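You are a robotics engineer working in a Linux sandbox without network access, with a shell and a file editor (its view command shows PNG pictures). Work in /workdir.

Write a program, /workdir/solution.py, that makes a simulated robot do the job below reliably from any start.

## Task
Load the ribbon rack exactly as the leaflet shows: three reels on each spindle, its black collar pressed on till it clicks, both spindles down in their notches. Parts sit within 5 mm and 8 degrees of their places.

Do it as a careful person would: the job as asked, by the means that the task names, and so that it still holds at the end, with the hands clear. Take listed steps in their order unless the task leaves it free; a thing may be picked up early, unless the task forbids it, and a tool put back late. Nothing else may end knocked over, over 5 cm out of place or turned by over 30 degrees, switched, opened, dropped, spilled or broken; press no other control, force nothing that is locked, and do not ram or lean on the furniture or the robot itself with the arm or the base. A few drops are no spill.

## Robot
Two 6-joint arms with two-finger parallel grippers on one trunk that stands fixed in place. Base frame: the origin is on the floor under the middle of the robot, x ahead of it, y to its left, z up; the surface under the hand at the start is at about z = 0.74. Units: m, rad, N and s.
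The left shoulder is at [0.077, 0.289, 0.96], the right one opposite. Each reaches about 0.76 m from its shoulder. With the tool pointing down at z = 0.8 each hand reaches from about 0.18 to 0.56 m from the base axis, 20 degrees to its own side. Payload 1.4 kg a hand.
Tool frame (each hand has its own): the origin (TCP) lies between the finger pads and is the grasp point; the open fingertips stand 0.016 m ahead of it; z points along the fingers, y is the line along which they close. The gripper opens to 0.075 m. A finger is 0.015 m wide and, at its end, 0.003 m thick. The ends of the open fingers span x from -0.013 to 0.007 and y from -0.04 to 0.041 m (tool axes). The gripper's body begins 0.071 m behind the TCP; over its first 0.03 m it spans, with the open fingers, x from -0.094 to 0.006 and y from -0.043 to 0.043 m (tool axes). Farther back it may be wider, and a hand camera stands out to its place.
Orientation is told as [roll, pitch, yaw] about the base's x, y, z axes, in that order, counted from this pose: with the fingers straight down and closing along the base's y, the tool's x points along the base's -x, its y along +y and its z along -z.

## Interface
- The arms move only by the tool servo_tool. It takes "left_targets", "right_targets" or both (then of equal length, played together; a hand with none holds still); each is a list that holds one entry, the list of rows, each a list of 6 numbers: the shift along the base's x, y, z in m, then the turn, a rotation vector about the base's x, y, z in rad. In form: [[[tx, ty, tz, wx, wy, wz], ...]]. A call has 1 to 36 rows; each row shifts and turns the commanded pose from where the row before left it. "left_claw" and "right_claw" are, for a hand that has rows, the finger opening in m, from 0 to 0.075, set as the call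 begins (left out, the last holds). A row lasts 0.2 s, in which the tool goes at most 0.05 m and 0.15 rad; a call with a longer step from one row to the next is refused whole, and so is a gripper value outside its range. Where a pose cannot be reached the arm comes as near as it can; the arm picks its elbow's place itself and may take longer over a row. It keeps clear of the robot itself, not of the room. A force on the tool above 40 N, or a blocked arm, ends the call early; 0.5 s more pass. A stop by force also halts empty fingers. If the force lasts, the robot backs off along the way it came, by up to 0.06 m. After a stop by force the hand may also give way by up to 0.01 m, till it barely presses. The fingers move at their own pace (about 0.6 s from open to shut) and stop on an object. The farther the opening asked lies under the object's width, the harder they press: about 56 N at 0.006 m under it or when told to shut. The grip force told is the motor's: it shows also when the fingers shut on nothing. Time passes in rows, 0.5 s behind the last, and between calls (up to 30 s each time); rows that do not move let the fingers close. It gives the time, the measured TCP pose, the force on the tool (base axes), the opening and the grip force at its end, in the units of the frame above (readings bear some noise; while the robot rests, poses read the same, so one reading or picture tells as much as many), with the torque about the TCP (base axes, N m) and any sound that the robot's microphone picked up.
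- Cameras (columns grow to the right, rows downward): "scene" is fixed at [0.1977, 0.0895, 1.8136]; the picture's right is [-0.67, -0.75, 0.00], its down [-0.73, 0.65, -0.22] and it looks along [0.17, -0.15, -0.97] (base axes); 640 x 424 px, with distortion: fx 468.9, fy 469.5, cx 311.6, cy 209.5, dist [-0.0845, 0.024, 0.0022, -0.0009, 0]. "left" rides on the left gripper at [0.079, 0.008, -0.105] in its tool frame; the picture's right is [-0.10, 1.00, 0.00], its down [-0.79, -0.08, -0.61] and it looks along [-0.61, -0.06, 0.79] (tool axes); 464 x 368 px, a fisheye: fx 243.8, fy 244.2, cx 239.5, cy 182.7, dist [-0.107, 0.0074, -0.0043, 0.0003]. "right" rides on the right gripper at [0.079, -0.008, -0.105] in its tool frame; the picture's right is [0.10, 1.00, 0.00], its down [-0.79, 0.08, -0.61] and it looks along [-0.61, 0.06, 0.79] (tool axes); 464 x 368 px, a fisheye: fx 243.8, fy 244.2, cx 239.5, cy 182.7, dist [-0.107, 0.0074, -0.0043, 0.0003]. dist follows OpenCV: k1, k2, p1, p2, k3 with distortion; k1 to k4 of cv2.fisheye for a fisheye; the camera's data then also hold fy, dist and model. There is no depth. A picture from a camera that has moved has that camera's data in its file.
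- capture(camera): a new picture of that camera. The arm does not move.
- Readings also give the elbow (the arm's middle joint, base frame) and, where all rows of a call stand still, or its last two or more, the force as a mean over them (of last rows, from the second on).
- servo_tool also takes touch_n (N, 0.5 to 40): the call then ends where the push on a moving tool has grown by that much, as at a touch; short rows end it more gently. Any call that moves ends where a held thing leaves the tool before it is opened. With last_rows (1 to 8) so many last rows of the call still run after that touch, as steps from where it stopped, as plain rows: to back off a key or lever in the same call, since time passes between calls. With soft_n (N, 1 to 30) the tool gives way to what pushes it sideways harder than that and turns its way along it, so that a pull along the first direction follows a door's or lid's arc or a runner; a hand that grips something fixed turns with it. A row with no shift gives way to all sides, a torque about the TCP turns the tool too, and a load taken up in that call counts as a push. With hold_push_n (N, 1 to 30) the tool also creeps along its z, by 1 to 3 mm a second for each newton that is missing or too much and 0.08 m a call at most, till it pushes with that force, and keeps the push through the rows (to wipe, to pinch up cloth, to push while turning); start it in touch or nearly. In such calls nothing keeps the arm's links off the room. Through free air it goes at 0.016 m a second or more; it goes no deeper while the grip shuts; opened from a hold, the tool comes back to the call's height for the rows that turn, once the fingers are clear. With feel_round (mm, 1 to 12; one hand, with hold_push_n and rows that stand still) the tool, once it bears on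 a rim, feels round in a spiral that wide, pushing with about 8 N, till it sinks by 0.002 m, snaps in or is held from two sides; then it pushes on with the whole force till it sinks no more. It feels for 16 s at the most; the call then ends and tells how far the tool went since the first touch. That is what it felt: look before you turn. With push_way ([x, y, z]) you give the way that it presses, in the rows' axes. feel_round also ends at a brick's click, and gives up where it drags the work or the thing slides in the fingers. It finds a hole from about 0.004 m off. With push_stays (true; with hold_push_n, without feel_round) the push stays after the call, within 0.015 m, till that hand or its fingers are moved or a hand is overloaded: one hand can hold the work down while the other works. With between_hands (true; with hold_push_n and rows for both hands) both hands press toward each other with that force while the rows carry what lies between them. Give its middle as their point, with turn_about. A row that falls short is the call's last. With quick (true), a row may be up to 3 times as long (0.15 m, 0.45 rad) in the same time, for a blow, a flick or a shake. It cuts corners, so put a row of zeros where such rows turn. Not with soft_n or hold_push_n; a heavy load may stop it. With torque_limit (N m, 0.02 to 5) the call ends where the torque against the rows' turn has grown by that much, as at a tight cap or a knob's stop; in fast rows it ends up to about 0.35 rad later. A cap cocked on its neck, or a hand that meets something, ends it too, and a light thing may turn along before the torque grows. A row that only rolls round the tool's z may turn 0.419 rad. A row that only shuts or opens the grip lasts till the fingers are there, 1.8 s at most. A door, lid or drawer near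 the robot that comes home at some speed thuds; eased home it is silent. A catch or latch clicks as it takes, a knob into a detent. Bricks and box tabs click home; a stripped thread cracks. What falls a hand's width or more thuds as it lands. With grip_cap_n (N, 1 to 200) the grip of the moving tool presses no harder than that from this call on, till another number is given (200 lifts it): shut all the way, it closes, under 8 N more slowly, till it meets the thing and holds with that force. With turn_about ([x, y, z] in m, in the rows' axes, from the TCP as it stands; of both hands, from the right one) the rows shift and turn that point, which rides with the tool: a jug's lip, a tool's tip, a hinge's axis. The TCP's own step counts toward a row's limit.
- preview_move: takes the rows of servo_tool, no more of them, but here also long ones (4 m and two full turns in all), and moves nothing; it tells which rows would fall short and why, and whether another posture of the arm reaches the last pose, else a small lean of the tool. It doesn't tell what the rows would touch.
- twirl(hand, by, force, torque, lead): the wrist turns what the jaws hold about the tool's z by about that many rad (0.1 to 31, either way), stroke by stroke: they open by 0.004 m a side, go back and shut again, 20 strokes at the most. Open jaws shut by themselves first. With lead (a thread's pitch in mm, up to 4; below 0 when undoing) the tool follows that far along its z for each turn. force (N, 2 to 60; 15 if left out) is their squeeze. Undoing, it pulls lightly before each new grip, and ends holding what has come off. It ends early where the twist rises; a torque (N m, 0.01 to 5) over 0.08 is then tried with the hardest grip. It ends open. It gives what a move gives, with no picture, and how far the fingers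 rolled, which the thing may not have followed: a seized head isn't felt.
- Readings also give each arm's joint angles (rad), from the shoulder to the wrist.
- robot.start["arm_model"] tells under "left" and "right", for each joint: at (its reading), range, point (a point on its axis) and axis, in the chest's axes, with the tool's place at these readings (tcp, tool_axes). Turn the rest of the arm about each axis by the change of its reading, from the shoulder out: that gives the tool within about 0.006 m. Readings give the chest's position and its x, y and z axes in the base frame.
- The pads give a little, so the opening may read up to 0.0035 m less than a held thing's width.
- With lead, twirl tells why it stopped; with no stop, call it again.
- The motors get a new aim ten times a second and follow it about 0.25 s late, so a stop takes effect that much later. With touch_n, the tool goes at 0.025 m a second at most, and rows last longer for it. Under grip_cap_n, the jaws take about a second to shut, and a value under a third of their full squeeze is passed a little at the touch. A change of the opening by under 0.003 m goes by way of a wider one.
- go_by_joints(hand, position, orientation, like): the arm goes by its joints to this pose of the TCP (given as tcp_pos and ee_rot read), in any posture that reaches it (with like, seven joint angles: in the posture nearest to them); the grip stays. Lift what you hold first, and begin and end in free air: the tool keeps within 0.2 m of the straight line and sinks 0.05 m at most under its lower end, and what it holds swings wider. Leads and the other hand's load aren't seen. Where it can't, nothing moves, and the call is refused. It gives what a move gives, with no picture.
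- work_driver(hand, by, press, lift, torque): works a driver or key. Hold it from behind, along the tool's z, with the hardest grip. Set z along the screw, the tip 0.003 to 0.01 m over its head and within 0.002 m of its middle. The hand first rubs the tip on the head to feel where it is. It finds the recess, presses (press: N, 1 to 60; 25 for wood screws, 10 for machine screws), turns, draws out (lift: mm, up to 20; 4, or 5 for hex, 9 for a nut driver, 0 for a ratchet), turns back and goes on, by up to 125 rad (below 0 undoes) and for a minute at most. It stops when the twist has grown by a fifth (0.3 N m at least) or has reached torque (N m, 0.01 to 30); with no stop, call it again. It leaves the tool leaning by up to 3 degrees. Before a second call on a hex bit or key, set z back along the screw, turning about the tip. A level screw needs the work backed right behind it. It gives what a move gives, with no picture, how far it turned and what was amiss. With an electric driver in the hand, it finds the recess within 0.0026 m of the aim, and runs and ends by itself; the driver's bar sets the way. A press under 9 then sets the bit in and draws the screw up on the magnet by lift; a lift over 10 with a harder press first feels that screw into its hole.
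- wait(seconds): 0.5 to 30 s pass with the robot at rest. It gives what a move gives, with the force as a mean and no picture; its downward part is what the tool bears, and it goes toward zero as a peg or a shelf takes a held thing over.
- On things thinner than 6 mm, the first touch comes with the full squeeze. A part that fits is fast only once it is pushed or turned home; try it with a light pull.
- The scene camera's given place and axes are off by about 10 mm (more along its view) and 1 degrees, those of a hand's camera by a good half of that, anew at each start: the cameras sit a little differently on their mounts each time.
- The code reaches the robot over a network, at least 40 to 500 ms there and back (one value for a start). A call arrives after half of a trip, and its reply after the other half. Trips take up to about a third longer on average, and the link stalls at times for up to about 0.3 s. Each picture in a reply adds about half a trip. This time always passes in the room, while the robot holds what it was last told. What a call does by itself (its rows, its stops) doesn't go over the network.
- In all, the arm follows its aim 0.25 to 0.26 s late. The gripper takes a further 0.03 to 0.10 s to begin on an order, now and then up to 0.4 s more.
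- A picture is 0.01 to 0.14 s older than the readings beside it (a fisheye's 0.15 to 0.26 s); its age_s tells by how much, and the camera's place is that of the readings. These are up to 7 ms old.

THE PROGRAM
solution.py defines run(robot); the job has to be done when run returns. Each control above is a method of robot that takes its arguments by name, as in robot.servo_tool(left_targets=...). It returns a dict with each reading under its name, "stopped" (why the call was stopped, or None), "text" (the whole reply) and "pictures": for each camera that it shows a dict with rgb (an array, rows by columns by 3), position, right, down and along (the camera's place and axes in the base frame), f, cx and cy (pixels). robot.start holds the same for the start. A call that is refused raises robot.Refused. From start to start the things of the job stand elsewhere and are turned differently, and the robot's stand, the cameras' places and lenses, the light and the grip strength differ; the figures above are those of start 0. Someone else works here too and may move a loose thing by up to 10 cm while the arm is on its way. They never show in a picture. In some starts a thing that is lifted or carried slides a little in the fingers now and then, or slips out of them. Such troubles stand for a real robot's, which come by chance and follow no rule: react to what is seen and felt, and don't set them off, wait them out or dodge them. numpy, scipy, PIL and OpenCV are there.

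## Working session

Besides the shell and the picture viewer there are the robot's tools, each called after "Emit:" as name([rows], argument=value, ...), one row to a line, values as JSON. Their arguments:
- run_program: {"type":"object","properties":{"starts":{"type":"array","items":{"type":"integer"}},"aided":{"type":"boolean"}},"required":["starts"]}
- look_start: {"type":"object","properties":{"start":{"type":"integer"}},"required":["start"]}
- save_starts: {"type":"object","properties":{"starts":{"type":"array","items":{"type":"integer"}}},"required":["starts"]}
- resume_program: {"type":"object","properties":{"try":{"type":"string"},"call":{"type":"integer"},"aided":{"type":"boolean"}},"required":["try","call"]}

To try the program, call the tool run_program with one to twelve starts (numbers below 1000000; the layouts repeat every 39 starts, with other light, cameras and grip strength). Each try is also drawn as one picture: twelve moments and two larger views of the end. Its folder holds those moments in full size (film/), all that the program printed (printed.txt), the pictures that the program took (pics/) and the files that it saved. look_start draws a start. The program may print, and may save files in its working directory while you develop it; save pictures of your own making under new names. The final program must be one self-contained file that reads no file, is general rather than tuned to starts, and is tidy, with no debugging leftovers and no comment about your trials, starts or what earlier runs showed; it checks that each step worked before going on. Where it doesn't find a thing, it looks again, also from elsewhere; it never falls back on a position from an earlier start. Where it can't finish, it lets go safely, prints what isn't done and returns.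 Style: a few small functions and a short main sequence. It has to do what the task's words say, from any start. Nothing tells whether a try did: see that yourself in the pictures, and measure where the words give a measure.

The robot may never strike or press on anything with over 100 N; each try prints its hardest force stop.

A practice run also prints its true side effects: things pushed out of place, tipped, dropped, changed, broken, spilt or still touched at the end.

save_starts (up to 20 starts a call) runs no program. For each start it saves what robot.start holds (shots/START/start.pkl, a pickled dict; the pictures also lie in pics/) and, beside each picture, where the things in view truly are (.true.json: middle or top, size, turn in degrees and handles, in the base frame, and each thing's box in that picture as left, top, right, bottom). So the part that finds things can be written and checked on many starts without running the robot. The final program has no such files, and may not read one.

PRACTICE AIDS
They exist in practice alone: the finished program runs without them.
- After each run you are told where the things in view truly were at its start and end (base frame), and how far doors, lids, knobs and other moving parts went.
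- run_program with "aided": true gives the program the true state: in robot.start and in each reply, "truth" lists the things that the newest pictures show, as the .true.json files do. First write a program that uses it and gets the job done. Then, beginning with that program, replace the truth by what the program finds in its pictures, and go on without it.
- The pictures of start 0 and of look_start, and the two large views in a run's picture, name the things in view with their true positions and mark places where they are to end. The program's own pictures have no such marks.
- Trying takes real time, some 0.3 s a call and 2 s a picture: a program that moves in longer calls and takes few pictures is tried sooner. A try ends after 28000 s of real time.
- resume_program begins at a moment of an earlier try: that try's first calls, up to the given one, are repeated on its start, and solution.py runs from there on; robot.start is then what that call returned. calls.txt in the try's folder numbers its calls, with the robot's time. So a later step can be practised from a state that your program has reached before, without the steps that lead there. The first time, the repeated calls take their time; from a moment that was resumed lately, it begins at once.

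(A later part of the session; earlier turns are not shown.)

```bash
cd /workdir; cat src/01_geometry.py src/02_view.py src/03_board.py
```

```text
"""Load the ribbon rack: fill each spindle in a socket of the board, then lay it in its notches.

All places are in the board's frame: origin in the middle of the mat, x away from the
robot, y to the left, z up. Every hand picture is matched to the board, which tells
where that hand truly is; parts are then measured by fitting their outlines.
"""
from collections import namedtuple
from contextlib import contextmanager
from functools import lru_cache

import cv2
import numpy as np
from scipy.spatial import ConvexHull
from scipy.spatial.transform import Rotation

X, Y, Z = np.eye(3)
DEG = np.pi / 180


class Setback(Exception):
    """A step did not work; the scene has to be looked at afresh."""


# ---------------------------------------------------------------- poses and solids

def pose(place=(0, 0, 0), turn=(0, 0, 0)):
    """4x4 pose from a place and a rotation vector. Like its kin below, it also takes stacks."""
    place, turn = np.broadcast_arrays(place, turn)
    matrix = np.tile(np.eye(4), turn.shape[:-1] + (1, 1))
    matrix.reshape(-1, 4, 4)[:, :3, :3] = Rotation.from_rotvec(1.0 * turn.reshape(-1, 3)).as_matrix()
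    matrix[..., :3, 3] = place
    return matrix


def inverse(frame):
    return np.linalg.inv(frame)


def apply(frame, points):
    result = np.atleast_2d(points) @ frame[..., :3, :3].swapaxes(-1, -2) + frame[..., None, :3, 3]
    return result if np.ndim(points) > 1 else result[..., 0, :]


def moved(frame, step):
    """The frame shifted by step[:3] and turned about its own origin by step[3:]."""
    result = pose(turn=step[..., 3:]) @ frame
    result[..., :3, 3] = frame[..., :3, 3] + step[..., :3]
    return result


def step_between(start, goal):
    """The step that moves start onto goal."""
    turn = Rotation.from_matrix(goal[..., :3, :3] @ start[..., :3, :3].swapaxes(-1, -2))
    return np.concatenate([goal[..., :3, 3] - start[..., :3, 3], turn.as_rotvec()], -1)


def norm(vectors):
    return np.linalg.norm(vectors, axis=-1)


def unit(vectors):
    return vectors / (norm(vectors)[..., None] + 1e-12)


def angle(a, b):
    return np.arccos(np.clip(unit(a) @ unit(b), -1, 1))


def pointed(frame, axis):
    """The frame turned the shortest way till its z lies along the axis."""
    about = unit(np.cross(frame[:3, 2], axis) + 1e-9 * frame[:3, 0])
    return moved(frame, np.r_[0, 0, 0, about * angle(frame[:3, 2], axis)])


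def mesh(*axes):
    return np.stack(np.meshgrid(*axes, indexing='ij'), -1).reshape(-1, len(axes))


def ring(count):
    turn = np.arange(count) * 2 * np.pi / count
    return np.c_[np.cos(turn), np.sin(turn), np.zeros(count)]


def hull(points):
    """A convex solid, as the planes (normal, offset) that bound it."""
    return np.unique(ConvexHull(points).equations.round(6), axis=0)


def cylinder(low, high, radius):
    return hull(np.vstack([ring(16) * radius + low * Z, ring(16) * radius + high * Z]))


def placed(frame, solids):
    back = inverse(frame)
    return [solid @ back for solid in solids]


def distances(points, solids, cap=0.1):
    """How far each point lies outside the nearest solid, up to the cap; negative inside."""
    x, y, z = flat = np.ascontiguousarray(points.reshape(-1, 3).T, np.float32)
    result = np.full(points.shape[:-1], cap, np.float32)
    least = result.reshape(-1)
    for solid in map(np.float32, solids):
        a, b, c, d = solid[solid[:, 2].argmax()]
        near = np.flatnonzero(a * x + b * y + c * z + d < least)
        for a, b, c, d in solid[np.r_[solid[:, :2].argmax(0), solid[:, :2].argmin(0)]]:
            near = near[a * x[near] + b * y[near] + c * z[near] + d < least[near]]
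        least[near] = np.minimum(least[near], (solid[:, :3] @ flat[:, near] + solid[:, 3:]).max(0))
    return result


def hidden(points, eye, solids):
    """Which points have a solid between them and the eye."""
    if not solids or not len(points):
        return np.zeros(len(points), bool)
    planes, firsts = np.vstack(solids), np.cumsum([0] + [len(solid) for solid in solids[:-1]])
    height = (planes[:, :3] @ eye + planes[:, 3] + 0.0003)[:, None]
    rate = planes[:, :3] @ (points - eye).T + 1e-12
    crossing = -height / rate
    enter = np.maximum.reduceat(np.where(rate < 0, crossing, 0), firsts)
    leave = np.minimum.reduceat(np.where(rate > 0, crossing, 1), firsts)
    return (enter < leave).any(0)


# ---------------------------------------------------------------- pictures and edges

# What grows toward the marked side of an edge, as weights of red, green and blue.
BRIGHTER, BLUER, ANY_CHANGE = np.ones(3) / 3, np.array([-1., 0, 1]), np.zeros(3)
BRIGHT_LINE = np.full(3, np.inf)


class View:
    """A picture and the camera that took it."""

    def __init__(self, picture):
        self.rgb = cv2.GaussianBlur(picture['rgb'].astype(np.float32), (0, 0), 0.6)
        self.logs = np.log(self.rgb + 8)
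        self.blueness = cv2.GaussianBlur(self.logs[..., 2] - self.logs[..., 0], (0, 0), 1.5)
        self.focal = np.array([picture['f'], picture['fy']])
        self.centre = np.array([picture['cx'], picture['cy']])
        self.dist, self.fisheye = picture['dist'], picture['model'] == 'fisheye'
        axes = np.array([picture['right'], picture['down'], picture['along']]).T
        self.pose = pose(picture['position'], Rotation.from_matrix(axes).as_rotvec())
        self.usable = np.zeros(self.rgb.shape[:2], np.float32)
        self.usable[2:-2, 2:-2] = 1
        if self.fisheye:
            rows, columns = np.indices(self.usable.shape)
            self.usable[np.hypot(columns - self.centre[0], rows - self.centre[1]) > 228] = 0

    @property
    def eye(self):
        return self.pose[:3, 3]

    def project(self, points):
        local, k = (points - self.eye) @ self.pose[:3, :3], self.dist
        if self.fisheye:
            off_axis = norm(local[..., :2]) + 1e-12
            theta = np.minimum(np.arctan2(off_axis, local[..., 2]), 1.4)
            radius = theta * np.polyval([k[3], k[2], k[1], k[0], 1], theta ** 2)
            return local[..., :2] * (radius / off_axis)[..., None] * self.focal + self.centre
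        flat = np.clip(local[..., :2] / np.maximum(local[..., 2:], 1e-3), -1.2, 1.2)
        r2 = (flat ** 2).sum(-1, keepdims=True)
        gain = 1 + r2 * (k[0] + r2 * k[1]) + 2 * (flat @ [k[3], k[2]])[..., None]
        return (flat * gain + r2 * [k[3], k[2]]) * self.focal + self.centre

    def sees(self, points, solids=()):
        seen = sample(self.usable, self.project(points)) > 0.99
        seen[seen] = ~hidden(points[seen], self.eye, solids)
        return seen


def sample(image, pixels):
    """The image's values at these pixels; zero outside it."""
    flat = pixels.reshape(-1, 2).astype(np.float32)
    padded = np.pad(flat, ((0, 1024 - len(flat) % 1024), (0, 0))).reshape(-1, 1024, 2)
    values = cv2.remap(image, padded, None, cv2.INTER_LINEAR).reshape(-1, *image.shape[2:])
    return values[:len(flat)].reshape(pixels.shape[:-1] + image.shape[2:])


def edge_marks(points, along, side, cue):
    """Marks along an edge: place, direction, a side of it and what to expect there."""
    return np.stack(np.broadcast_arrays(points, along, side, cue), 1).astype(float)


def line_marks(start, end, side, cue, spacing=0.004):
    start, end = np.array(start, float), np.array(end, float)
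    count = max(1, int(norm(end - start) / spacing))
    points = start + np.outer((np.arange(count) + 0.5) / count, end - start)
    return edge_marks(points, unit(end - start), side, cue)


def circle_marks(height, radius, cue):
    """Marks round the z axis; the cue tells what grows outward."""
    out = ring(int(np.clip(radius * 2500, 16, 56)))
    return edge_marks(out * radius + height * Z, np.cross(Z, out), out, cue)


def placed_marks(frame, marks):
    result = marks.copy()
    result[:, :3] = marks[:, :3] @ frame[:3, :3].T
    result[:, 0] += frame[:3, 3]
    return result


def find_edges(view, marks, reach):
    """Search across each mark. Gives the pixel found, the way across and its contrast."""
    pixel = view.project(marks[:, 0])
    along = unit(view.project(marks[:, 0] + 1e-4 * marks[:, 1]) - pixel)
    across = along[:, ::-1] * [-1, 1]
    side = view.project(marks[:, 0] + 1e-4 * marks[:, 2]) - pixel
    across *= np.where((side * across).sum(1, keepdims=True) < 0, -1, 1)
    offsets = np.arange(-reach - 2.5, reach + 2.6, 0.5)
    scan = pixel[:, None] + across[:, None] * offsets[:, None]
    thin = np.isinf(marks[:, 3, :1])
    smear = (along * np.where(thin, 1.5, 0.5))[:, None]
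    colour = sum(sample(view.rgb, scan + smear * k) for k in range(-2, 3)) + 40
    colour /= colour.mean(1, keepdims=True)
    change = colour[:, 6:-2] - colour[:, 2:-6]
    cue = np.where(thin, 0, marks[:, 3])[:, None]
    contrast = np.where(cue.any(2), (change * cue).sum(2), norm(change) / 1.7)
    grey = colour.mean(2)
    crest = grey[:, 4:-4] - 0.75 * np.maximum(grey[:, :-8], grey[:, 8:]) \
        - 0.25 * np.minimum(grey[:, :-8], grey[:, 8:])
    contrast = np.where(thin, 6 * crest, contrast)
    usable = sample(view.usable, scan) > 0.99
    usable = usable[:, :-8] & usable[:, 8:]
    before, here, after = contrast[:, :-2], contrast[:, 1:-1], contrast[:, 2:]
    peak = (here >= before) & (here > after) & usable[:, :-2] & usable[:, 2:]
    offsets = offsets[5:-5]
    best = np.arange(len(marks)), (peak * here * np.exp(-0.5 * (offsets / reach) ** 2)).argmax(1)
    fine = 0.25 * (before - after)[best] / np.minimum((before - 2 * here + after)[best], -1e-9)
    found = pixel + across * (offsets[best[1]] + np.clip(fine, -0.5, 0.5))[:, None]
    return found, across, (peak * here)[best]


def fit(views, marks_in, start, about, spread, reaches):
    """Move a model from its start pose till its marks lie on the pictures' edges.

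    marks_in(view, pose) gives the marks in sight. The spread is how far the model may be
    off, along and round the axes of the frame `about`. Gives the pose, how many marks
    found their edge and how many there were.
    """
    step, current, hits, total = np.zeros(6), start, 0, 0
    firmness = np.diag(1 / np.array(spread) ** 2)
    for reach in reaches:
        matches, total, back = [], 0, inverse(current)
        for view in views:
            marks = marks_in(view, current)
            total += len(marks)
            if len(marks):
                found, across, contrast = find_edges(view, marks, reach)
                trust = np.clip((contrast - 0.04) / 0.06, 0, 1)
                matches.append((view, apply(back, marks[:, 0]), found, across, trust))
        for _ in range(4):
            normal, pull, hits = firmness.copy(), -firmness @ step, 0
            pivot = about @ pose(step[:3])
            for view, points, found, across, trust in matches:
                points = apply(current, points)
                pixel = view.project(points)
                miss = ((found - pixel) * across).sum(1)
                slope = np.stack([((view.project(points + 1e-5 * axis) - pixel) * across).sum(1)
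                                  for axis in about[:3, :3].T], 1) * 1e5
                slope = np.c_[slope, np.cross(apply(inverse(pivot), points), slope)]
                weight = trust / (1 + (miss / max(reach / 2, 0.8)) ** 2) ** 2 / max(reach / 3, 0.7) ** 2
                normal += slope.T @ (slope * weight[:, None])
                pull += slope.T @ (miss * weight)
                hits += ((abs(miss) < 0.8) & (trust > 0.3)).sum()
            step = step + np.linalg.solve(normal, pull)
            current = about @ pose(step[:3], step[3:]) @ inverse(about) @ start
    return current, hits, total


# ---------------------------------------------------------------- the board and the rack

MAT, BOARD = np.array([0.1437, 0.3337]), np.array([0.15, 0.34, 0])     # half sizes
TABLE, MAT_OVER_FLOOR = -0.009, 0.749
SOCKETS, SOCKET_TOP = (np.array([0, -0.135, 0]), np.array([0, 0.135, 0])), 0.019
NOTCHES = (np.array([-0.02, 0, 0.0555]), np.array([0.06, 0, 0.0815]))   # the spindles' axes
RACK_FOOT = (-0.062, 0.102), (-0.062, 0.062), (0, 0.0145)
POST_FACES = 0.0481, 0.0573


def post_outline(notch):
    """One half of a post, as (x from the notch, z) from its foot to the notch's floor."""
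    top = notch[2] + 0.013
    return [(0.026, RACK_FOOT[2][1]), (0.016, top), (0.0073, top),
            (0.0047, top - 0.004), (0.0047, notch[2] - 0.004), (0, notch[2] - 0.004)]


def post_corners():
    """For each half post, its outline on the inner and on the outer face."""
    return [np.array([[(notch[0] + half * x, side * y, z) for x, z in post_outline(notch)]
                      for y in POST_FACES])
            for notch in NOTCHES for half in (-1, 1) for side in (-1, 1)]


def rack_solids():
    solids = [hull(mesh(*RACK_FOOT))]
    for corners in post_corners():
        solids.append(hull(corners[:, :5].reshape(-1, 3)))
        foot = corners[:, 5] * [1, 1, 0] + RACK_FOOT[2][1] * Z
        solids.append(hull(np.vstack([corners[:, [0, 4, 5]].reshape(-1, 3), foot])))
    return solids + [placed(pose(socket), [cylinder(0, SOCKET_TOP, 0.02)])[0] for socket in SOCKETS]


def mat_marks():
    corners = np.c_[MAT * [[1, 1], [1, -1], [-1, -1], [-1, 1]], np.zeros(4)]
    return np.vstack([line_marks(a, b, -(a + b), BLUER, 0.006)
                      for a, b in zip(corners, np.roll(corners, 1, 0))])


def grid_marks():
    lines = [((x, -0.33, 0), (x, 0.33, 0), X) for x in np.arange(0.1314, -0.14, -0.0254)]
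    lines += [((-0.14, y, 0), (0.14, y, 0), Y) for y in np.arange(0.3213, -0.33, -0.0254)]
    return np.vstack([line_marks(*line, BRIGHT_LINE, 0.008) for line in lines])


def rack_marks():
    marks = [placed_marks(pose(socket), circle_marks(SOCKET_TOP, 0.0045, BRIGHTER)) for socket in SOCKETS]
    for corners in post_corners():
        marks += [line_marks(a, b, Y, ANY_CHANGE) for face in corners for a, b in zip(face[:2], face[1:3])]
        marks += [line_marks(face[3], face[4], Y, ANY_CHANGE) for face in corners]
        marks += [line_marks(*corners[:, k], X, ANY_CHANGE) for k in (1, 2)]
    return np.vstack(marks)


def foot_marks(eye):
    """The outline of the rack's foot against the mat, as seen from the eye."""
    (x0, x1), (y0, y1), (low, high) = RACK_FOOT
    corners = np.array([(x0, y0, 0), (x1, y0, 0), (x1, y1, 0), (x0, y1, 0)])
    marks = []
    for a, b in zip(corners, np.roll(corners, -1, 0)):
        out = np.cross(b - a, Z)
        height = Z * (low if (eye - a) @ out > 0 else high)
        marks.append(line_marks(a + height, b + height, out, BLUER, 0.005))
    return np.vstack(marks)


GROUND = [np.array([[0, 0, 1, -TABLE]]), hull(mesh((-0.151, 0.151), (-0.341, 0.341), (-0.1, 0)))]
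RACK, MAT_MARKS, GRID_MARKS, RACK_MARKS = rack_solids(), mat_marks(), grid_marks(), rack_marks()


# Pairs of points on either side of an outline; the first of each pair looks bluer.
MAT_PROBES = [np.vstack([MAT_MARKS[::6, 0] + unit(MAT_MARKS[::6, 2]) * reach, extra]) for reach, extra in (
    (0.015, mesh([-0.08, 0.02, 0.12], [-0.09, 0.09], [0])),
    (-0.015, mesh([-0.045, 0.02, 0.085], [-0.03, 0.03], [0.014])))]


def blue_rise(view, probes, frames):
    """For each pose of the probes, how much bluer the first of the pairs look."""
    pixels = [view.project(apply(frames, points)) for points in probes]
    both = sample(view.usable, pixels[0]) * sample(view.usable, pixels[1]) > 0.99
    rise = sample(view.blueness, pixels[0]) - sample(view.blueness, pixels[1])
    return (np.clip(rise, -0.4, 0.4) * both).sum(1)


def search(views, probes, level, best, reach, count):
    """The level pose that suits the probes best, within reach of an (x, y, yaw)."""
    for reach, count in ((np.array(reach), count), (np.array(reach) * 3 / count, 9)):
        guesses = best + mesh(*[np.linspace(-1, 1, count)] * 3) * reach
        frames = pose(guesses * [1, 1, 0] + level * Z, guesses * Z)
        score = sum(blue_rise(view, probes, frames) for view in views)
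        best = guesses[score.argmax()]
    return frames[score.argmax()]


def find_board(views):
    """The board's rough pose in the robot's base frame."""
    return search(views, MAT_PROBES, MAT_OVER_FLOOR, (0.45, 0, 0), (0.24, 0.3, 1.1), 23)


def localise(view, solids, rough):
    """Correct the view's pose by matching the board. Tells whether that worked."""
    def outline(view, board):
        marks = np.vstack([MAT_MARKS, foot_marks(apply(inverse(board), view.eye))])
        return in_sight(marks, board)

    def everything(view, board):
        near = GRID_MARKS[norm(GRID_MARKS[:, 0] - view.eye) < min(0.36, 3.5 * view.eye[2])]
        return np.vstack([outline(view, board), in_sight(np.vstack([near, RACK_MARKS]), board)])

    def in_sight(marks, board):
        marks = marks[~hidden(marks[:, 0], apply(inverse(board), view.eye), RACK + solids)]
        marks = placed_marks(board, marks)
        return marks[view.sees(marks[:, 0])]

    board, about = np.eye(4), pose(view.eye + 0.1 * view.pose[:3, 2])
    if rough:
        turns = mesh(*[np.arange(-10, 11, 2) * DEG] * 3)
        boards = pose(view.eye, turns) @ pose(-view.eye)
        board = boards[blue_rise(view, MAT_PROBES, boards).argmax()]
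        board = fit([view], outline, board, about, [0.02] * 3 + [0.05] * 3, (20, 12, 8))[0]
    board = fit([view], outline, board, about, [0.002] * 3 + [0.01] * 3, (6, 3))[0]
    board, hits, total = fit([view], everything, board, about, [0.002] * 3 + [0.01] * 3, (4, 2, 2))
    if hits < max(60, 0.35 * total):
        return False
    view.pose = inverse(board) @ view.pose
    return True
```

```bash
cd /workdir; cat src/04_gripper.py src/05_parts.py src/06_find.py
```

```text
# ---------------------------------------------------------------- the gripper, in its tool frame

WIDE_OPEN = 0.075
FAR_EDGE = np.array([(4.4, 15), (-4.4, 13.7), (-11.2, 8.8), (-17.7, 1.5), (-33, -16.3),
                     (-46, -29), (-94, -56)]) / 1000             # of a finger's inner face: x, z
RIDGE = np.array([(2.6, 14), (3.9, 7.5), (5.5, -0.3), (7, -10), (8.3, -15), (13, -27),
                  (24.8, -56)]) / 1000                           # of its back: thickness, z


def subdivided(corners, spacing):
    return np.vstack([np.linspace(a, b, int(norm(b - a) / spacing) + 1, endpoint=False)
                      for a, b in zip(corners, corners[1:])] + [corners[-1]])


def finger_edges(opening, side):
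    """The two edges of a finger that the hand's camera sees against the background."""
    far = np.insert(FAR_EDGE, 1, side * opening / 2, axis=1)
    ridge = np.c_[np.full(len(RIDGE), 0.006), side * (opening / 2 + RIDGE[:, 0]), RIDGE[:, 1]]
    return far, ridge


def mask_gripper(view, opening):
    """Rule out the pixels that show the gripper. The view is in the tool frame."""
    body = np.array([(0.006, y, -0.057) for y in (-0.07, 0.07)] + [(0.006, y, -0.12) for y in (0.07, -0.07)])
    outlines = [body]
    for side in (-1, 1):
        far, ridge = finger_edges(opening, side)
        outlines.append(np.vstack([ridge[::-1], far, (0.006, side * opening / 2, -0.06)]))
    for outline in outlines:
        pixels = [view.project(subdivided(outline, 0.005)).round().astype(np.int32)]
        cv2.fillPoly(view.usable, pixels, 0)
        cv2.polylines(view.usable, pixels, True, 0, 6)


def true_mount(pictures, mount):
    """The camera's pose on its hand, from how the open fingers look in these pictures."""
    view = View(dict(pictures[0], rgb=np.max([picture['rgb'] for picture in pictures], axis=0)))
    view.pose, marks = mount, []
    for side in (-1, 1):
        far, ridge = finger_edges(WIDE_OPEN, side)
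        marks += [line_marks(a, b, Z - X, BRIGHTER, 0.002) for a, b in zip(far[:5], far[1:6])]
        marks += [line_marks(a, b, side * Y, BRIGHTER, 0.002) for a, b in zip(ridge, ridge[1:])]
    marks = np.vstack(marks)
    shifts = mesh(*[np.linspace(-0.016, 0.016, 17)] * 3)
    grey = np.log(cv2.GaussianBlur(view.rgb.mean(2), (0, 0), 1.5) + 10)
    outside, inside = (sample(grey, view.project(marks[:, 0] + reach * marks[:, 2] + shifts[:, None]))
                       for reach in (0.002, -0.002))
    shift = shifts[np.clip(outside - inside, -0.8, 0.8).sum(1).argmax()]
    fingers, hits, total = fit([view], lambda _, frame: placed_marks(frame, marks), pose(shift),
                               np.eye(4), [0.005] * 3 + [0.004] * 3, (6, 3, 2))
    return inverse(fingers) @ mount if hits > 0.5 * total else mount


def gripper_balls(opening):
    """Balls (x, y, z, radius) that stand for the gripper and its camera."""
    balls = [(*place, 0.018) for place in mesh(np.linspace(-0.08, -0.008, 4), [-0.029, 0, 0.029], [-0.083])]
    balls += [(-0.044, 0, -0.12, 0.05), (-0.044, 0, -0.17, 0.045),
              (0.02, 0, -0.125, 0.02), (0.05, 0, -0.12, 0.02), (0.079, 0, -0.106, 0.024)]
    for z in (0.016, 0.009, 0, -0.01, -0.02, -0.032, -0.044, -0.056):
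        far = np.interp(-z, -FAR_EDGE[1:, 1] - 0.001, FAR_EDGE[1:, 0])
        thickness = np.interp(-z, -RIDGE[:, 1], RIDGE[:, 0])
        balls += [(x, side * (opening / 2 + out), z, 0) for side in (-1, 1) for out in (0, thickness)
                  for x in np.linspace(far, 0.006, 2 + int((0.006 - far) / 0.012))]
    return np.array(balls)



# ---------------------------------------------------------------- the parts

# Each shape is a pile of cylinders (low, high, radius) on the part's z axis.
SHAPES = {'spindle': [(0, 0.0193, 0.004), (0.0193, 0.0289, 0.0158), (0.0289, 0.0971, 0.005), (0.0971, 0.127, 0.004)],
          'reel': [(0, 0.022, 0.0268)],
          'collar': [(0, 0.0115, 0.0162)]}
RIBBON = 0.0011, 0.0209, 0.024                   # what is wound between a reel's two flanges
SOLIDS = {kind: [cylinder(*piece) for piece in shape] for kind, shape in SHAPES.items()}
CORES = dict(SOLIDS, reel=[cylinder(*RIBBON), cylinder(0, RIBBON[0], 0.0268), cylinder(RIBBON[1], 0.0218, 0.0268)])


def flank_marks(low, high, radius, eye):
    """The two straight outlines of a cylinder."""
    turns = np.arctan2(eye[1], eye[0]) + np.arccos(min(radius / norm(eye[:2]), 1)) * np.array([-1, 1])
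    return [line_marks(out * radius + low * Z, out * radius + high * Z, out, ANY_CHANGE, 0.0025)
            for out in np.c_[np.cos(turns), np.sin(turns), [0, 0]]]


def reel_marks(name, eye):
    """A reel shows where ribbon and flanges meet, and the bore and label on its nearer face."""
    marks, rim = flank_marks(*RIBBON, eye), SHAPES['reel'][0][2]
    for level, outward in zip(RIBBON, (-1, 1)):
        beyond = (eye[2] - level) * outward
        border = circle_marks(level, rim if beyond > 0 else RIBBON[2], ANY_CHANGE)
        facing = border[:, 2] @ eye > rim
        marks.append(border[facing])
        face = level + 0.0009 * outward
        if beyond > 0.2 * norm(eye[:2]):
            rings = [(0.0054, BRIGHTER), (0.009, -BRIGHTER), (0.0241, BRIGHTER)]
            marks += [circle_marks(face, *ring) for ring in rings[:1 if name == 'white' else 3]]
        if name == 'white':
            marks.append(circle_marks(face if beyond > 0 else level, rim, ANY_CHANGE)[facing != (beyond > 0)])
    return marks


def outline_marks(part, eye):
    """The edges that a part may show to an eye, both in the part's frame."""
    if part.kind == 'reel':
        return np.vstack(reel_marks(part.name, eye))
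    marks = []
    for low, high, radius in SHAPES[part.kind]:
        marks += flank_marks(low, high, radius, eye)
        marks += [circle_marks(height, radius, ANY_CHANGE) for height in (low, high)]
        marks += [circle_marks(height, 0.0041, BRIGHTER) for height in (low, high) if part.kind == 'collar']
    return np.vstack(marks)


class Part:
    """A spindle, reel or collar. A spindle carries its load along."""

    def __init__(self, name):
        self.name, self.pose, self.load = name, None, []
        self.guesses = []                        # poses to try first when it has to be sought
        self.kind = name if name in SHAPES else 'reel'
        self.height = SHAPES[self.kind][-1][1]

    def middle(self, frame):
        return apply(frame, self.height / 2 * Z)

    def seat(self, index):
        """The height on a spindle of the foot of this part of its load."""
        return SHAPES['spindle'][1][1] + 0.0005 + index * SHAPES['reel'][0][1] + 0.0015 * (index == 3)

    def pieces(self, frame):
        """The part and all that is on it, each with its pose."""
        return [(self, frame)] + [(part, frame @ pose(self.seat(k) * Z)) for k, part in enumerate(self.load)]

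    def solids(self, frame, shapes=SOLIDS):
        return [solid for part, place in self.pieces(frame) for solid in placed(place, shapes[part.kind])]

    def marks(self, view, frame, solids):
        marks = np.vstack([placed_marks(place, outline_marks(part, apply(inverse(place), view.eye)))
                           for part, place in self.pieces(frame)])
        return marks[view.sees(marks[:, 0], solids + self.solids(frame, CORES))]

    def measure(self, views, solids, guess, shift, tilt, axes=np.eye(4), reaches=(8, 4, 2)):
        """Fit the part to the pictures, from a guess that may be off by such shifts and tilts.

        Gives its pose and the share of its edges that fit.
        """
        about, spread = axes.copy(), np.r_[np.broadcast_to(shift, 3), np.broadcast_to(tilt, 3)]
        about[:3, 3] = self.middle(guess)
        frame, hits, total = fit(views, lambda view, frame: self.marks(view, frame, solids),
                                 guess, about, spread, reaches)
        return frame, hits / max(total, 60)

    def balls(self, frame):
        """Balls (x, y, z, radius) that stand for the part."""
        points = [apply(place, ring(12) * radius + height * Z)
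                  for part, place in self.pieces(frame) for low, high, radius in SHAPES[part.kind]
                  for height in np.linspace(low, high, 2 + int((high - low) / 0.03))]
        return np.pad(np.vstack(points), ((0, 0), (0, 1)))

# ---------------------------------------------------------------- finding things

# Colours against the mat's, in logarithms: red over green, blue over green, brightness.
TINTS = {'red': (1.18, 0.08, -0.6), 'white': (0.07, -0.06, 0.4), 'green': (-0.65, -0.42, -0.6),
         'blue': (-0.33, 0.5, -0.4), 'yellow': (0.26, -1.08, -0.1), 'pink': (0.52, 0.19, 0.1),
         'collar': (0.06, 0, -0.95), 'spindle': (0.3, -0.39, -0.45)}
CELL = 0.004
AREA = np.arange(-0.26, 0.33, CELL), np.arange(-0.54, 0.54, CELL)
LYING = pose(0.0184 * Z, 96.7 * DEG * Y)         # a spindle on its flange and tip


@lru_cache(8)
def tints(view):
    """The picture in the terms of TINTS."""
    spots = GRID_MARKS[::9, 0] + (0.006, 0.006, 0)
    pixels = view.project(spots[view.sees(spots, RACK)])
    mat = sample(view.logs, pixels)[np.argsort(sample(view.blueness, pixels))[len(pixels) // 4:]]
    return (view.logs - np.median(mat, 0)) @ np.float32([[1, 0, 1 / 3], [-1, -1, 1 / 3], [0, 1, 1 / 3]])


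def likeness(tint, name):
    return np.exp(-0.5 * (((tint - TINTS[name]) / (0.12, 0.12, 0.4)) ** 2).sum(-1))


def resting(places, radius):
    """How a disc lies at these places: flat, or aslant from the board's edge to the table."""
    beyond = (places - np.clip(places, -BOARD, BOARD)) * [1, 1, 0]
    out = norm(beyond)[..., None]
    tilt = np.arcsin(np.minimum(-TABLE / (radius + out + 1e-9), 0.6)) * (out > 0) * (out < radius)
    level = np.where(out < radius, -out * np.tan(tilt), TABLE * (out > 0))
    return pose(places * [1, 1, 0] + level * Z, np.cross(Z, unit(beyond)) * tilt)


def presence(views, part, frames):
    """How much the pictures look as if the part had each of these poses, from 0 to 1."""
    inner, outer = np.concatenate([
        [ring(8) * reach + height * Z for reach in (0.6 * radius, radius + 0.006)]
        for low, high, radius in SHAPES[part.kind]
        for height in np.linspace(high, low, 1 + int((high - low) / 0.025), endpoint=False)], 1)
    scores = np.zeros((len(views), len(frames)))
    for score, view in zip(scores, views):
        near = view.sees(part.middle(frames))
        pixels = [view.project(apply(frames[near], points)) for points in (inner, outer)]
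        inside, outside = (sample(tints(view), at) for at in pixels)
        seen = sample(view.usable, pixels[0]) * sample(view.usable, pixels[1]) > 0.99
        score[near] = (seen * likeness(inside, part.name) * np.minimum(norm(inside - outside) / 0.3, 1)).mean(1)
    return np.maximum(np.sort(scores, 0)[-2:].mean(0), 0.7 * scores.max(0))


def likely_places(views, part, taken, count):
    """The places where a patch of the part's colour stands out most."""
    places = resting(mesh(*AREA, [0]), 0)[:, :3, 3]
    size, level = {'reel': (0.014, 0.022), 'collar': (0.008, 0.008), 'spindle': (0.005, 0.025)}[part.kind]
    score, weight, points = 0, 20, places.reshape(len(AREA[0]), -1, 3) + level * Z
    for view in views:
        pixels = view.project(points)
        usable, nearness = sample(view.usable, pixels), norm(points - view.eye) ** -4
        patch = likeness(sample(tints(view), pixels), part.name) * usable
        narrow, wide = (cv2.GaussianBlur(patch, (0, 0), k * size / CELL) for k in (1, 2.5))
        score, weight = score + np.maximum(narrow - wide, 0) * nearness, weight + usable * nearness
    score = score / weight
    peaks = np.flatnonzero((score == cv2.dilate(score, np.ones((5, 5)))) & (score > 0.01))
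    peaks = peaks[distances(places[peaks] + 0.01 * Z, taken) > 0.008]
    return places[peaks[np.argsort(-score.flat[peaks])[:count]]]


def best_match(views, part, groups, solids):
    """Of these groups of guesses, the pose that the pictures bear out best, or None."""
    guesses = []
    for frames in groups:
        scores = presence(views, part, frames)
        if part.kind == 'spindle':
            scores *= distances(part.middle(frames), solids) > 0.012
        guesses.append((scores.max(), frames[scores.argmax()]))
    best, found = 0.27, None
    for score, frame in sorted(guesses, key=lambda guess: -guess[0])[:6]:
        if score > 0.12 and best < 0.45:
            middle = part.middle(frame)
            near = [view for view in views if view.sees(middle[None], solids)[0]]
            near = sorted(near, key=lambda view: norm(view.eye - middle))[:3]
            frame = part.measure(near, solids, frame, 0.006, 0.06, reaches=(14, 8))[0]
            frame, share = part.measure(near, solids, frame, 0.004, 0.1)
            score = share * presence(views, part, frame[None])[0] ** 0.5
            if score > best:
                best, found = score, frame
    return found


def find_part(views, part, solids):
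    """Look for a loose part in the pictures, apart from the solids. Gives its pose or None."""
    spindle = part.kind == 'spindle'
    places = likely_places(views, part, solids, 12 if spindle else 8)
    nearby = mesh(*[np.linspace(-1, 1, 11) * (0.025 if part.kind == 'reel' else 0.015)] * 2, [0])
    upright = resting(places[:, None] + nearby, 0 if spindle else SHAPES[part.kind][0][2])
    found = best_match(views, part, upright, solids)
    if found is None and spindle:
        turns = pose(turn=np.arange(0, 360, 5)[:, None, None] * DEG * Z)
        lying = turns @ pose(mesh(np.arange(-0.12, 0, 0.012), [-0.005, 0, 0.005], [0])) @ LYING
        found = best_match(views, part, resting(places, 0)[:, None] @ lying.reshape(-1, 4, 4), solids)
    return found


LEAFLET = np.array([0.134, 0.21, 0.265])         # its top corner, from the middle of its foot


def leaflet_solid(frame, margin):
    corners = np.array([(0, 1, 0), (1, 1, 1), (2, 1, 0)]) * LEAFLET + (-margin, margin, 0)
    return placed(frame, [hull(np.vstack([corners, corners * [1, -1, 1]]))])


def find_leaflet(views):
    """The pose of the leaflet that stands behind the board."""
    slope, foot = LEAFLET * [1, 0, 1], np.outer(np.linspace(-0.2, 0.2, 17), Y)
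    sides = np.array([side * Y for side in (-1, 1) for _ in range(8)])
    edges = sides * LEAFLET + np.outer(np.tile(np.linspace(0.05, 0.6, 8), 2), slope)
    probes = np.vstack([foot + 0.04 * slope, edges - 0.012 * sides]), np.vstack([foot - 0.01 * X, edges + 0.012 * sides])
    return search(views, probes, TABLE, (0.22, 0, 0), (0.08, 0.2, 0.35), 15)
```

```bash
cd /workdir; cat src/07_arm.py src/08_cell.py
```

```text
# ---------------------------------------------------------------- the arms

DOWN = pose(turn=np.pi * Y)                      # the tool with its fingers straight down
TOOL_IN_WRIST = DOWN @ pose((0.044, 0, 0.1663))
JOINT_RANGE = np.array([(-2.58, 3.02), (-1.536, 2.059), (0.45, 3.054),
                        (-1.536, 1.536), (0.3, 2.84), (-2.059, 2.059)])
JOINT_STIFFNESS = np.array([80, 80, 80, 11, 11, 11])            # N m a radian
# How far a pose may be off its reading, by cause: each joint's offset, four joints' sag,
# a shift of the whole arm, and a shift and turn within the hand.
ERROR_SPREAD = np.r_[[0.04] * 6, [0.05] * 4, [0.015] * 3, [0.002] * 3, [0.01] * 3]


def chain(side, joints):
    """For these joint angles: the tool's pose, and each joint's place and axis."""
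    links = [((0.06, 0.3 * side, 0.96), -side * Z, 0), ((0.02, 0, 0), Y, 0),
             ((0, 0, 0.264), Y, 90), ((0.245, 0, 0.06), Y, 90),
             ((0, 0, -0.074), side * X, 90), ((0, 0, 0), side * Z, 0)]
    frame, places, axes = np.eye(4), [], []
    for k, (offset, axis, zero) in enumerate(links):
        frame = frame @ pose(offset, (joints[..., k, None] - zero * DEG) * axis)
        places.append(frame[..., :3, 3])
        axes.append(frame[..., :3, :3] @ axis)
    return frame @ TOOL_IN_WRIST, np.stack(places, -2), np.stack(axes, -2)


def joint_angles(side, tool):
    """The joint angles for a pose of the tool. Out of reach, the elbow comes out straight."""
    x, y, z = np.moveaxis((tool @ inverse(TOOL_IN_WRIST))[..., :3, 3] - (0.06, 0.3 * side, 0.96), -1, 0)
    heading = np.arctan2(y, x)
    local = pose(turn=-heading[..., None] * Z) @ tool
    pitch = np.arctan2(-local[..., 2, 2], local[..., 0, 2])
    out, up = np.hypot(x, y) - 0.02 - 0.074 * np.cos(pitch), z + 0.074 * np.sin(pitch)
    upper, lower, span = 0.264, np.hypot(0.245, 0.06), np.hypot(out, up)

    def corner(a, b, opposite):
        return np.arccos(np.clip((a * a + b * b - opposite ** 2) / (2 * a * b), -1, 1))

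    shoulder = np.arctan2(out, up) - corner(upper, span, lower)
    elbow = np.pi - corner(upper, lower, span) + np.arctan2(0.06, 0.245)
    local = pose(turn=(np.pi / 2 - pitch)[..., None] * Y) @ local
    return np.stack([-side * heading, shoulder, elbow, pitch + np.pi / 2 - shoulder - elbow,
                     np.pi / 2 + side * np.arcsin(np.clip(local[..., 1, 2], -1, 1)),
                     side * np.arctan2(-local[..., 0, 1], -local[..., 0, 0])], -1)


def leeway(joints):
    """How far the nearest joint is from the end of its range."""
    return np.minimum(joints - JOINT_RANGE[:, 0], JOINT_RANGE[:, 1] - joints).min(-1)


def error_effects(side, joints):
    """The step by which each cause of error moves the tool."""
    tool, places, axes = chain(side, joints)
    turns = np.concatenate([np.cross(axes, tool[..., None, :3, 3] - places), axes], -1)
    hand = apply(tool, (-0.04, 0, -0.11))[..., None, :]
    weights = np.concatenate([places[..., 2:5, :], hand], -2)
    loads = [(np.cross(Z, weights[..., k:, :] - places[..., k + 1, None, :])
              * axes[..., k + 1, None, :]).sum((-1, -2)) for k in range(4)]
    own = tool[..., :3, :3].swapaxes(-1, -2)
    none = np.zeros_like(own)
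    rigid = np.block([[none + np.eye(3), none], [own, none], [none, own]])
    return np.concatenate([turns, turns[..., 1:5, :] * np.stack(loads, -1)[..., None], rigid], -2)


class Arm:
    """One arm. It learns from its pictures how its true pose differs from its readings."""

    def __init__(self, cell, name):
        self.cell, self.name, self.side = cell, name, 1 if name == 'left' else -1
        self.mount = inverse(self.reading) @ View(cell.state['pictures'][name]).pose
        self.errors, self.lessons, self.portraits = np.zeros(len(ERROR_SPREAD)), [], []
        self.aim, self.opening = self.reading, WIDE_OPEN         # as commanded
        self.held, self.hold = None, np.eye(4)   # the part in the hand and its pose there
        self.shoulder = apply(inverse(cell.board), (0.06, 0.3 * self.side, MAT_OVER_FLOOR))
        self.rest = joint_angles(self.side, pose((0.265, 0.46 * self.side, 1.0)) @ DOWN)

    def sensor(self, name):
        return np.array(self.cell.state[f'{self.name}_{name}'])

    @property
    def reading(self):
        turn = Rotation.from_euler('xyz', self.sensor('ee_rot')).as_rotvec()
        return pose(self.sensor('tcp_pos'), turn) @ DOWN

    @property
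    def joints(self):
        return joint_angles(self.side, self.reading)

    @property
    def tool(self):
        return self.true_pose(self.joints)

    @property
    def lag(self):
        """How far the command is ahead of the tool."""
        return (self.aim - self.reading)[:3, 3] @ self.cell.board[:3, :3]

    def is_holding(self, width):
        return abs(self.sensor('opening') - width) < 0.004

    def true_pose(self, joints):
        error = self.errors @ error_effects(self.side, joints)
        return inverse(self.cell.board) @ moved(chain(self.side, joints)[0], error)

    def solve(self, goals):
        """The joint readings at which the tool truly has these poses."""
        goals = self.cell.board @ goals
        joints = joint_angles(self.side, goals)
        for _ in range(3):
            joints = joint_angles(self.side, moved(goals, -self.errors @ error_effects(self.side, joints)))
        return joints

    def learn(self, camera):
        """Take in where the camera truly is. The newest lesson counts most."""
        self.lessons.append((self.reading, self.cell.board @ camera))
        readings, cameras = np.array(self.lessons).swapaxes(0, 1)
        weights = np.repeat([1000., 250], 3) * np.r_[np.ones(len(readings) - 1), 10][:, None]
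        errors = step_between(readings, cameras @ inverse(self.mount)) * weights
        effects = error_effects(self.side, joint_angles(self.side, readings)) * weights[:, None]
        effects = np.hstack(effects)
        self.errors = np.linalg.solve(effects @ effects.T + np.diag(ERROR_SPREAD ** -2), effects @ errors.ravel())

    def look(self, picture=None, rough=False):
        """Take a picture and learn from it where the hand is."""
        picture = picture or self.cell.robot.capture(camera=self.name)['pictures'][self.name]
        if len(self.portraits) < 4 and self.sensor('opening') > WIDE_OPEN - 0.001:
            self.portraits.append(picture)
            self.mount = true_mount(self.portraits, self.mount)
        view = View(picture)
        view.pose = self.mount
        mask_gripper(view, self.sensor('opening'))
        view.pose = self.tool @ self.mount
        if self.held:
            self.held.pose = self.tool @ self.hold
        solids = self.cell.solids(fixed=False)
        if (not rough and localise(view, solids, rough=False)) or localise(view, solids, rough=True):
            self.learn(view.pose)
        view.pose = self.tool @ self.mount
        return view

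    def gaps(self, joints, solids, opening, reach=0.02, loaded=False):
        """How far the arm, and with `loaded` its part, stays from the solids in each posture.

        Gaps wider than the reach are not told apart.
        """
        balls = gripper_balls(opening)
        if loaded:
            balls = np.vstack([balls, self.held.balls(self.hold)])
        forearm = np.linspace(*chain(self.side, joints)[1].swapaxes(0, 1)[2:4], 5, axis=1)
        points = [apply(self.true_pose(joints), balls[:, :3]), apply(inverse(self.cell.board), forearm)]
        radii = np.r_[balls[:, 3], [0.045] * 5]
        return (distances(np.concatenate(points, 1), solids, radii + reach) - radii).min(1)

    def command(self, aims, **options):
        """Lead the commanded pose through these poses, one a row."""
        for first in range(0, len(aims), 36):
            batch = np.array([self.aim, *aims[first:first + 36]])
            options[f'{self.name}_targets'] = [step_between(batch[:-1], batch[1:]).tolist()]
            self.cell.state = self.cell.robot.servo_tool(**options)
            self.cell.clicks += any(word in str(self.cell.state.get('heard')) for word in ('click', 'snap'))
            self.aim = self.reading if self.cell.state['stopped'] else batch[-1]
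            if self.cell.state['stopped']:
                raise Setback(f"the {self.name} arm was stopped: {self.cell.state['stopped']}")

    def claw(self, opening):
        """The option that sets the fingers, if they are not yet set so."""
        change, self.opening = opening != self.opening, opening
        return {f'{self.name}_claw': opening} if change else {}

    def grip(self, opening, force=200):
        self.command([self.aim], grip_cap_n=force, **self.claw(opening))

    def advance(self, step, pace, pause=0):
        count = 2 + int(max(norm(step[:3]) / pace, norm(step[3:]) / 0.08) - 0.5)
        self.command(moved(self.aim, np.outer(np.minimum(np.arange(1, count + pause + 1) / count, 1), step)))

    def glide(self, tool, pause=0):
        """Go straight to a pose near by."""
        joints = self.solve(tool)
        if leeway(joints) < 0:
            raise Setback(f'the {self.name} arm does not reach')
        self.advance(step_between(self.aim, chain(self.side, joints)[0]), 0.02, pause)

    def nudge(self, *shifts):
        """Lead the command, and so the tool, through these shifts, whatever it trails by."""
        way = subdivided(np.array([np.zeros(3), *shifts]), 0.008)[1:]
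        self.command(pose(way @ self.cell.board[:3, :3].T) @ self.aim)

    def bear_down(self, force):
        """Push down this much harder, bending the soft joints so that the tool keeps its place."""
        bend = -force * error_effects(self.side, self.joints)[:6, 2] / JOINT_STIFFNESS
        self.advance(step_between(self.aim, chain(self.side, joint_angles(self.side, self.aim) + bend)[0]), 0.004)

    def clearest_way(self, goal):
        """Of several ways to these joint angles, the one high over the table and clear of things."""
        ends, solids = np.array([self.joints, goal]), self.cell.solids(without=[self.held]) + GROUND
        tools, opening = self.true_pose(ends), self.opening or self.sensor('opening')
        inward = unit((self.shoulder - tools[:, :3, 3]) * [1, 1, 0])
        options = []
        for height, back in [(0, 0), *mesh([0.17, 0.22, 0.27], [0, 0.06, 0.12])]:
            raised = pose(np.maximum(height - tools[:, 2:3, 3], 0) * Z + back * inward) @ tools
            corners = np.clip(self.solve(raised), *(JOINT_RANGE + [0.05, -0.05]).T)
            way = subdivided(np.array([ends[0], *corners, ends[1]]), 0.05)
            gaps, places = self.gaps(way, solids, opening, 0.06, bool(self.held)), self.true_pose(way)[:, :3, 3]
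            low = np.maximum(0.16 + (self.held.height / 2 if self.held else 0) - places[1:, 2], 0)
            risk = (np.maximum(1 - gaps / 0.03, 0) ** 3).sum() + 60 * low @ norm(np.diff(places[:, :2], axis=0))
            if gaps.min() > min(0.002, *gaps[[0, -1]] - 0.002):
                options.append((risk + 0.012 * len(way), way, gaps))
        if not options:
            raise Setback(f'the {self.name} arm has no clear way')
        return min(options, key=lambda option: option[0])[1:]

    def travel(self, goal, opening=None):
        """Go to these joint angles, slowly where it is tight, and come to rest there."""
        claw = self.claw(opening or self.opening)
        way, gaps = self.clearest_way(goal)
        poses = chain(self.side, way)[0]
        steps, pace = step_between(poses[:-1], poses[1:]), np.clip(0.7 * gaps[1:], 0.015, 0.04)
        clock = np.cumsum(np.r_[0, np.maximum(norm(steps[:, :3]), norm(steps[:, 3:]) / 3) / pace])
        ticks = np.r_[np.linspace(0, clock[-1] - 0.2, 2 + int(clock[-1]))[1:], clock[-1], clock[-1]]
        self.command(chain(self.side, np.array([np.interp(ticks, clock, q) for q in way.T]).T)[0], **claw)
        if abs(self.joints - goal).max() > 0.06:
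            self.aim = self.reading
            raise Setback(f'the {self.name} arm fell short')

# ---------------------------------------------------------------- the table as a whole

RECIPE = ('red', 'white', 'green', 'collar'), ('blue', 'yellow', 'pink', 'collar')   # front, back
OUTLOOKS = np.array([(x, side * y, 0) for side in (1, -1)
                     for x, y in ((-0.09, 0.29), (0.13, 0.29), (0.13, 0.09), (-0.09, 0.09))])
YAWS = pose(turn=np.arange(0, 360, 15)[:, None] * DEG * Z)


class Cell:
    """The robot and what it knows of the table."""

    def __init__(self, robot):
        self.robot, self.state, self.clicks = robot, robot.start, 0
        pictures = robot.start['pictures']
        self.board = find_board([View(picture) for picture in pictures.values()])
        pedestal = hull(mesh((-0.2, min(0.172, self.board[0, 3] - 0.2)), (-0.46, 0.46), (0.8, 0.865)))
        self.furniture = RACK + placed(inverse(self.board), [pedestal])
        self.loose = [Part(name) for names in RECIPE for name in ('spindle', *names)]
        self.spindles = []                       # those in a socket or in the rack
        self.arms, self.busy = [Arm(self, 'left'), Arm(self, 'right')], None
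        views = [arm.look(pictures[arm.name], rough=True) for arm in self.arms]
        overview = View(pictures['scene'])
        overview.pose = inverse(self.board) @ overview.pose
        if localise(overview, [], rough=True):
            views.append(overview)
        self.furniture += leaflet_solid(find_leaflet(views), 0.006)

    def solids(self, without=(), fixed=True):
        parts = [part for part in self.loose + self.spindles if part.pose is not None and part not in without]
        return self.furniture * fixed + [solid for part in parts for solid in part.solids(part.pose)]

    def use(self, arm):
        """Make room for this arm: the other one goes to rest."""
        for other in self.arms:
            if other is not arm and abs(other.joints - other.rest).max() > 0.15:
                self.busy = other
                other.travel(other.rest)
        self.busy = arm

    def inspect(self, place):
        """Views of this place from above: one, or none if no hand gets there."""
        leans = mesh(np.array([-15, 0, 15, 30, 45]) * DEG)
        sights = pose(turn=-leans * Y) @ DOWN @ pose(-0.2 / np.cos(leans) * Z)
        tools = (pose(place) @ YAWS[:, None] @ sights).reshape(-1, 4, 4)
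        for arm in sorted(self.arms, key=lambda arm: norm(arm.shoulder - place)):
            joints = arm.solve(tools)
            clear = (leeway(joints) > 0.15) & (arm.gaps(joints, self.solids(), WIDE_OPEN, 0.04) > 0.03)
            if clear.any():
                self.use(arm)
                costs = abs(joints[:, 5]) + 0.5 * abs(joints[:, 4] - np.pi / 2) + 3 * tools[:, 2, 2]
                arm.travel(joints[clear][costs[clear].argmin()], WIDE_OPEN)
                return [arm.look(rough=True)]
        return []

    def survey(self):
        """Look the whole table over and note where the loose parts are."""
        views = [view for place in OUTLOOKS for view in self.inspect(place)]
        for part in sorted(self.loose, key=lambda part: ('reel', 'spindle', 'collar').index(part.kind)):
            part.pose = find_part(views, part, self.solids())
            if part.pose is None:
                part.guesses = list(pose(likely_places(views, part, self.solids(), 1)))

    def recognise(self, views, part):
        """The part's pose in these views: where it is expected, or else anywhere."""
        solids = self.solids(without=[part])
        found = best_match(views, part, np.array(part.guesses)[:, None], solids) if part.guesses else None
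        return find_part(views, part, solids) if found is None else found

    def seek(self, part):
        """Look for a part that has gone astray, from one place after another."""
        last = [part.middle(guess) * [1, 1, 0] for guess in part.guesses[:1]]
        around = mesh([-0.13, 0.02, 0.19], np.linspace(-0.38, 0.38, 5), [0]) + np.random.uniform(-0.03, 0.03, 3) * [1, 1, 0]
        views = []
        for place in last + sorted(around, key=lambda place: norm(place - (last or OUTLOOKS)[0])):
            views += self.inspect(place)
            part.pose = self.recognise(views[-3:], part) if views else None
            if part.pose is not None:
                return
        raise Setback(f'the {part.name} part is nowhere to be seen')

    def confirm(self, view, part):
        """Measure the part anew in a close view, and note what else has moved in it."""
        expected, solids = part.pose, self.solids(without=[part])
        part.pose, share = part.measure([view], solids, expected, (0.005, 0.005, 0.0015), 0.03)
        if share < 0.42:
            part.guesses.insert(0, expected)
            part.pose = self.recognise([view], part)
            raise Setback(f'the {part.name} part is not where it was')
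        for other in self.loose:
            if other is not part and other.pose is not None and self.has_moved(view, other):
                raise Setback(f'the {other.name} part has moved')

    def has_moved(self, view, part):
        """Whether a part near by is gone from its place in the view. If so, it is to be sought."""
        solids = self.solids(without=[part])
        if norm(part.middle(part.pose) - view.eye) < 0.2 and view.sees(part.balls(part.pose)[:, :3], solids).mean() > 0.6 \
                and presence([view], part, part.pose[None])[0] < 0.05 \
                and part.measure([view], solids, part.pose, 0.004, 0.05)[1] < 0.25:
            part.pose, part.guesses = None, [part.pose]
        return part.pose is None
```

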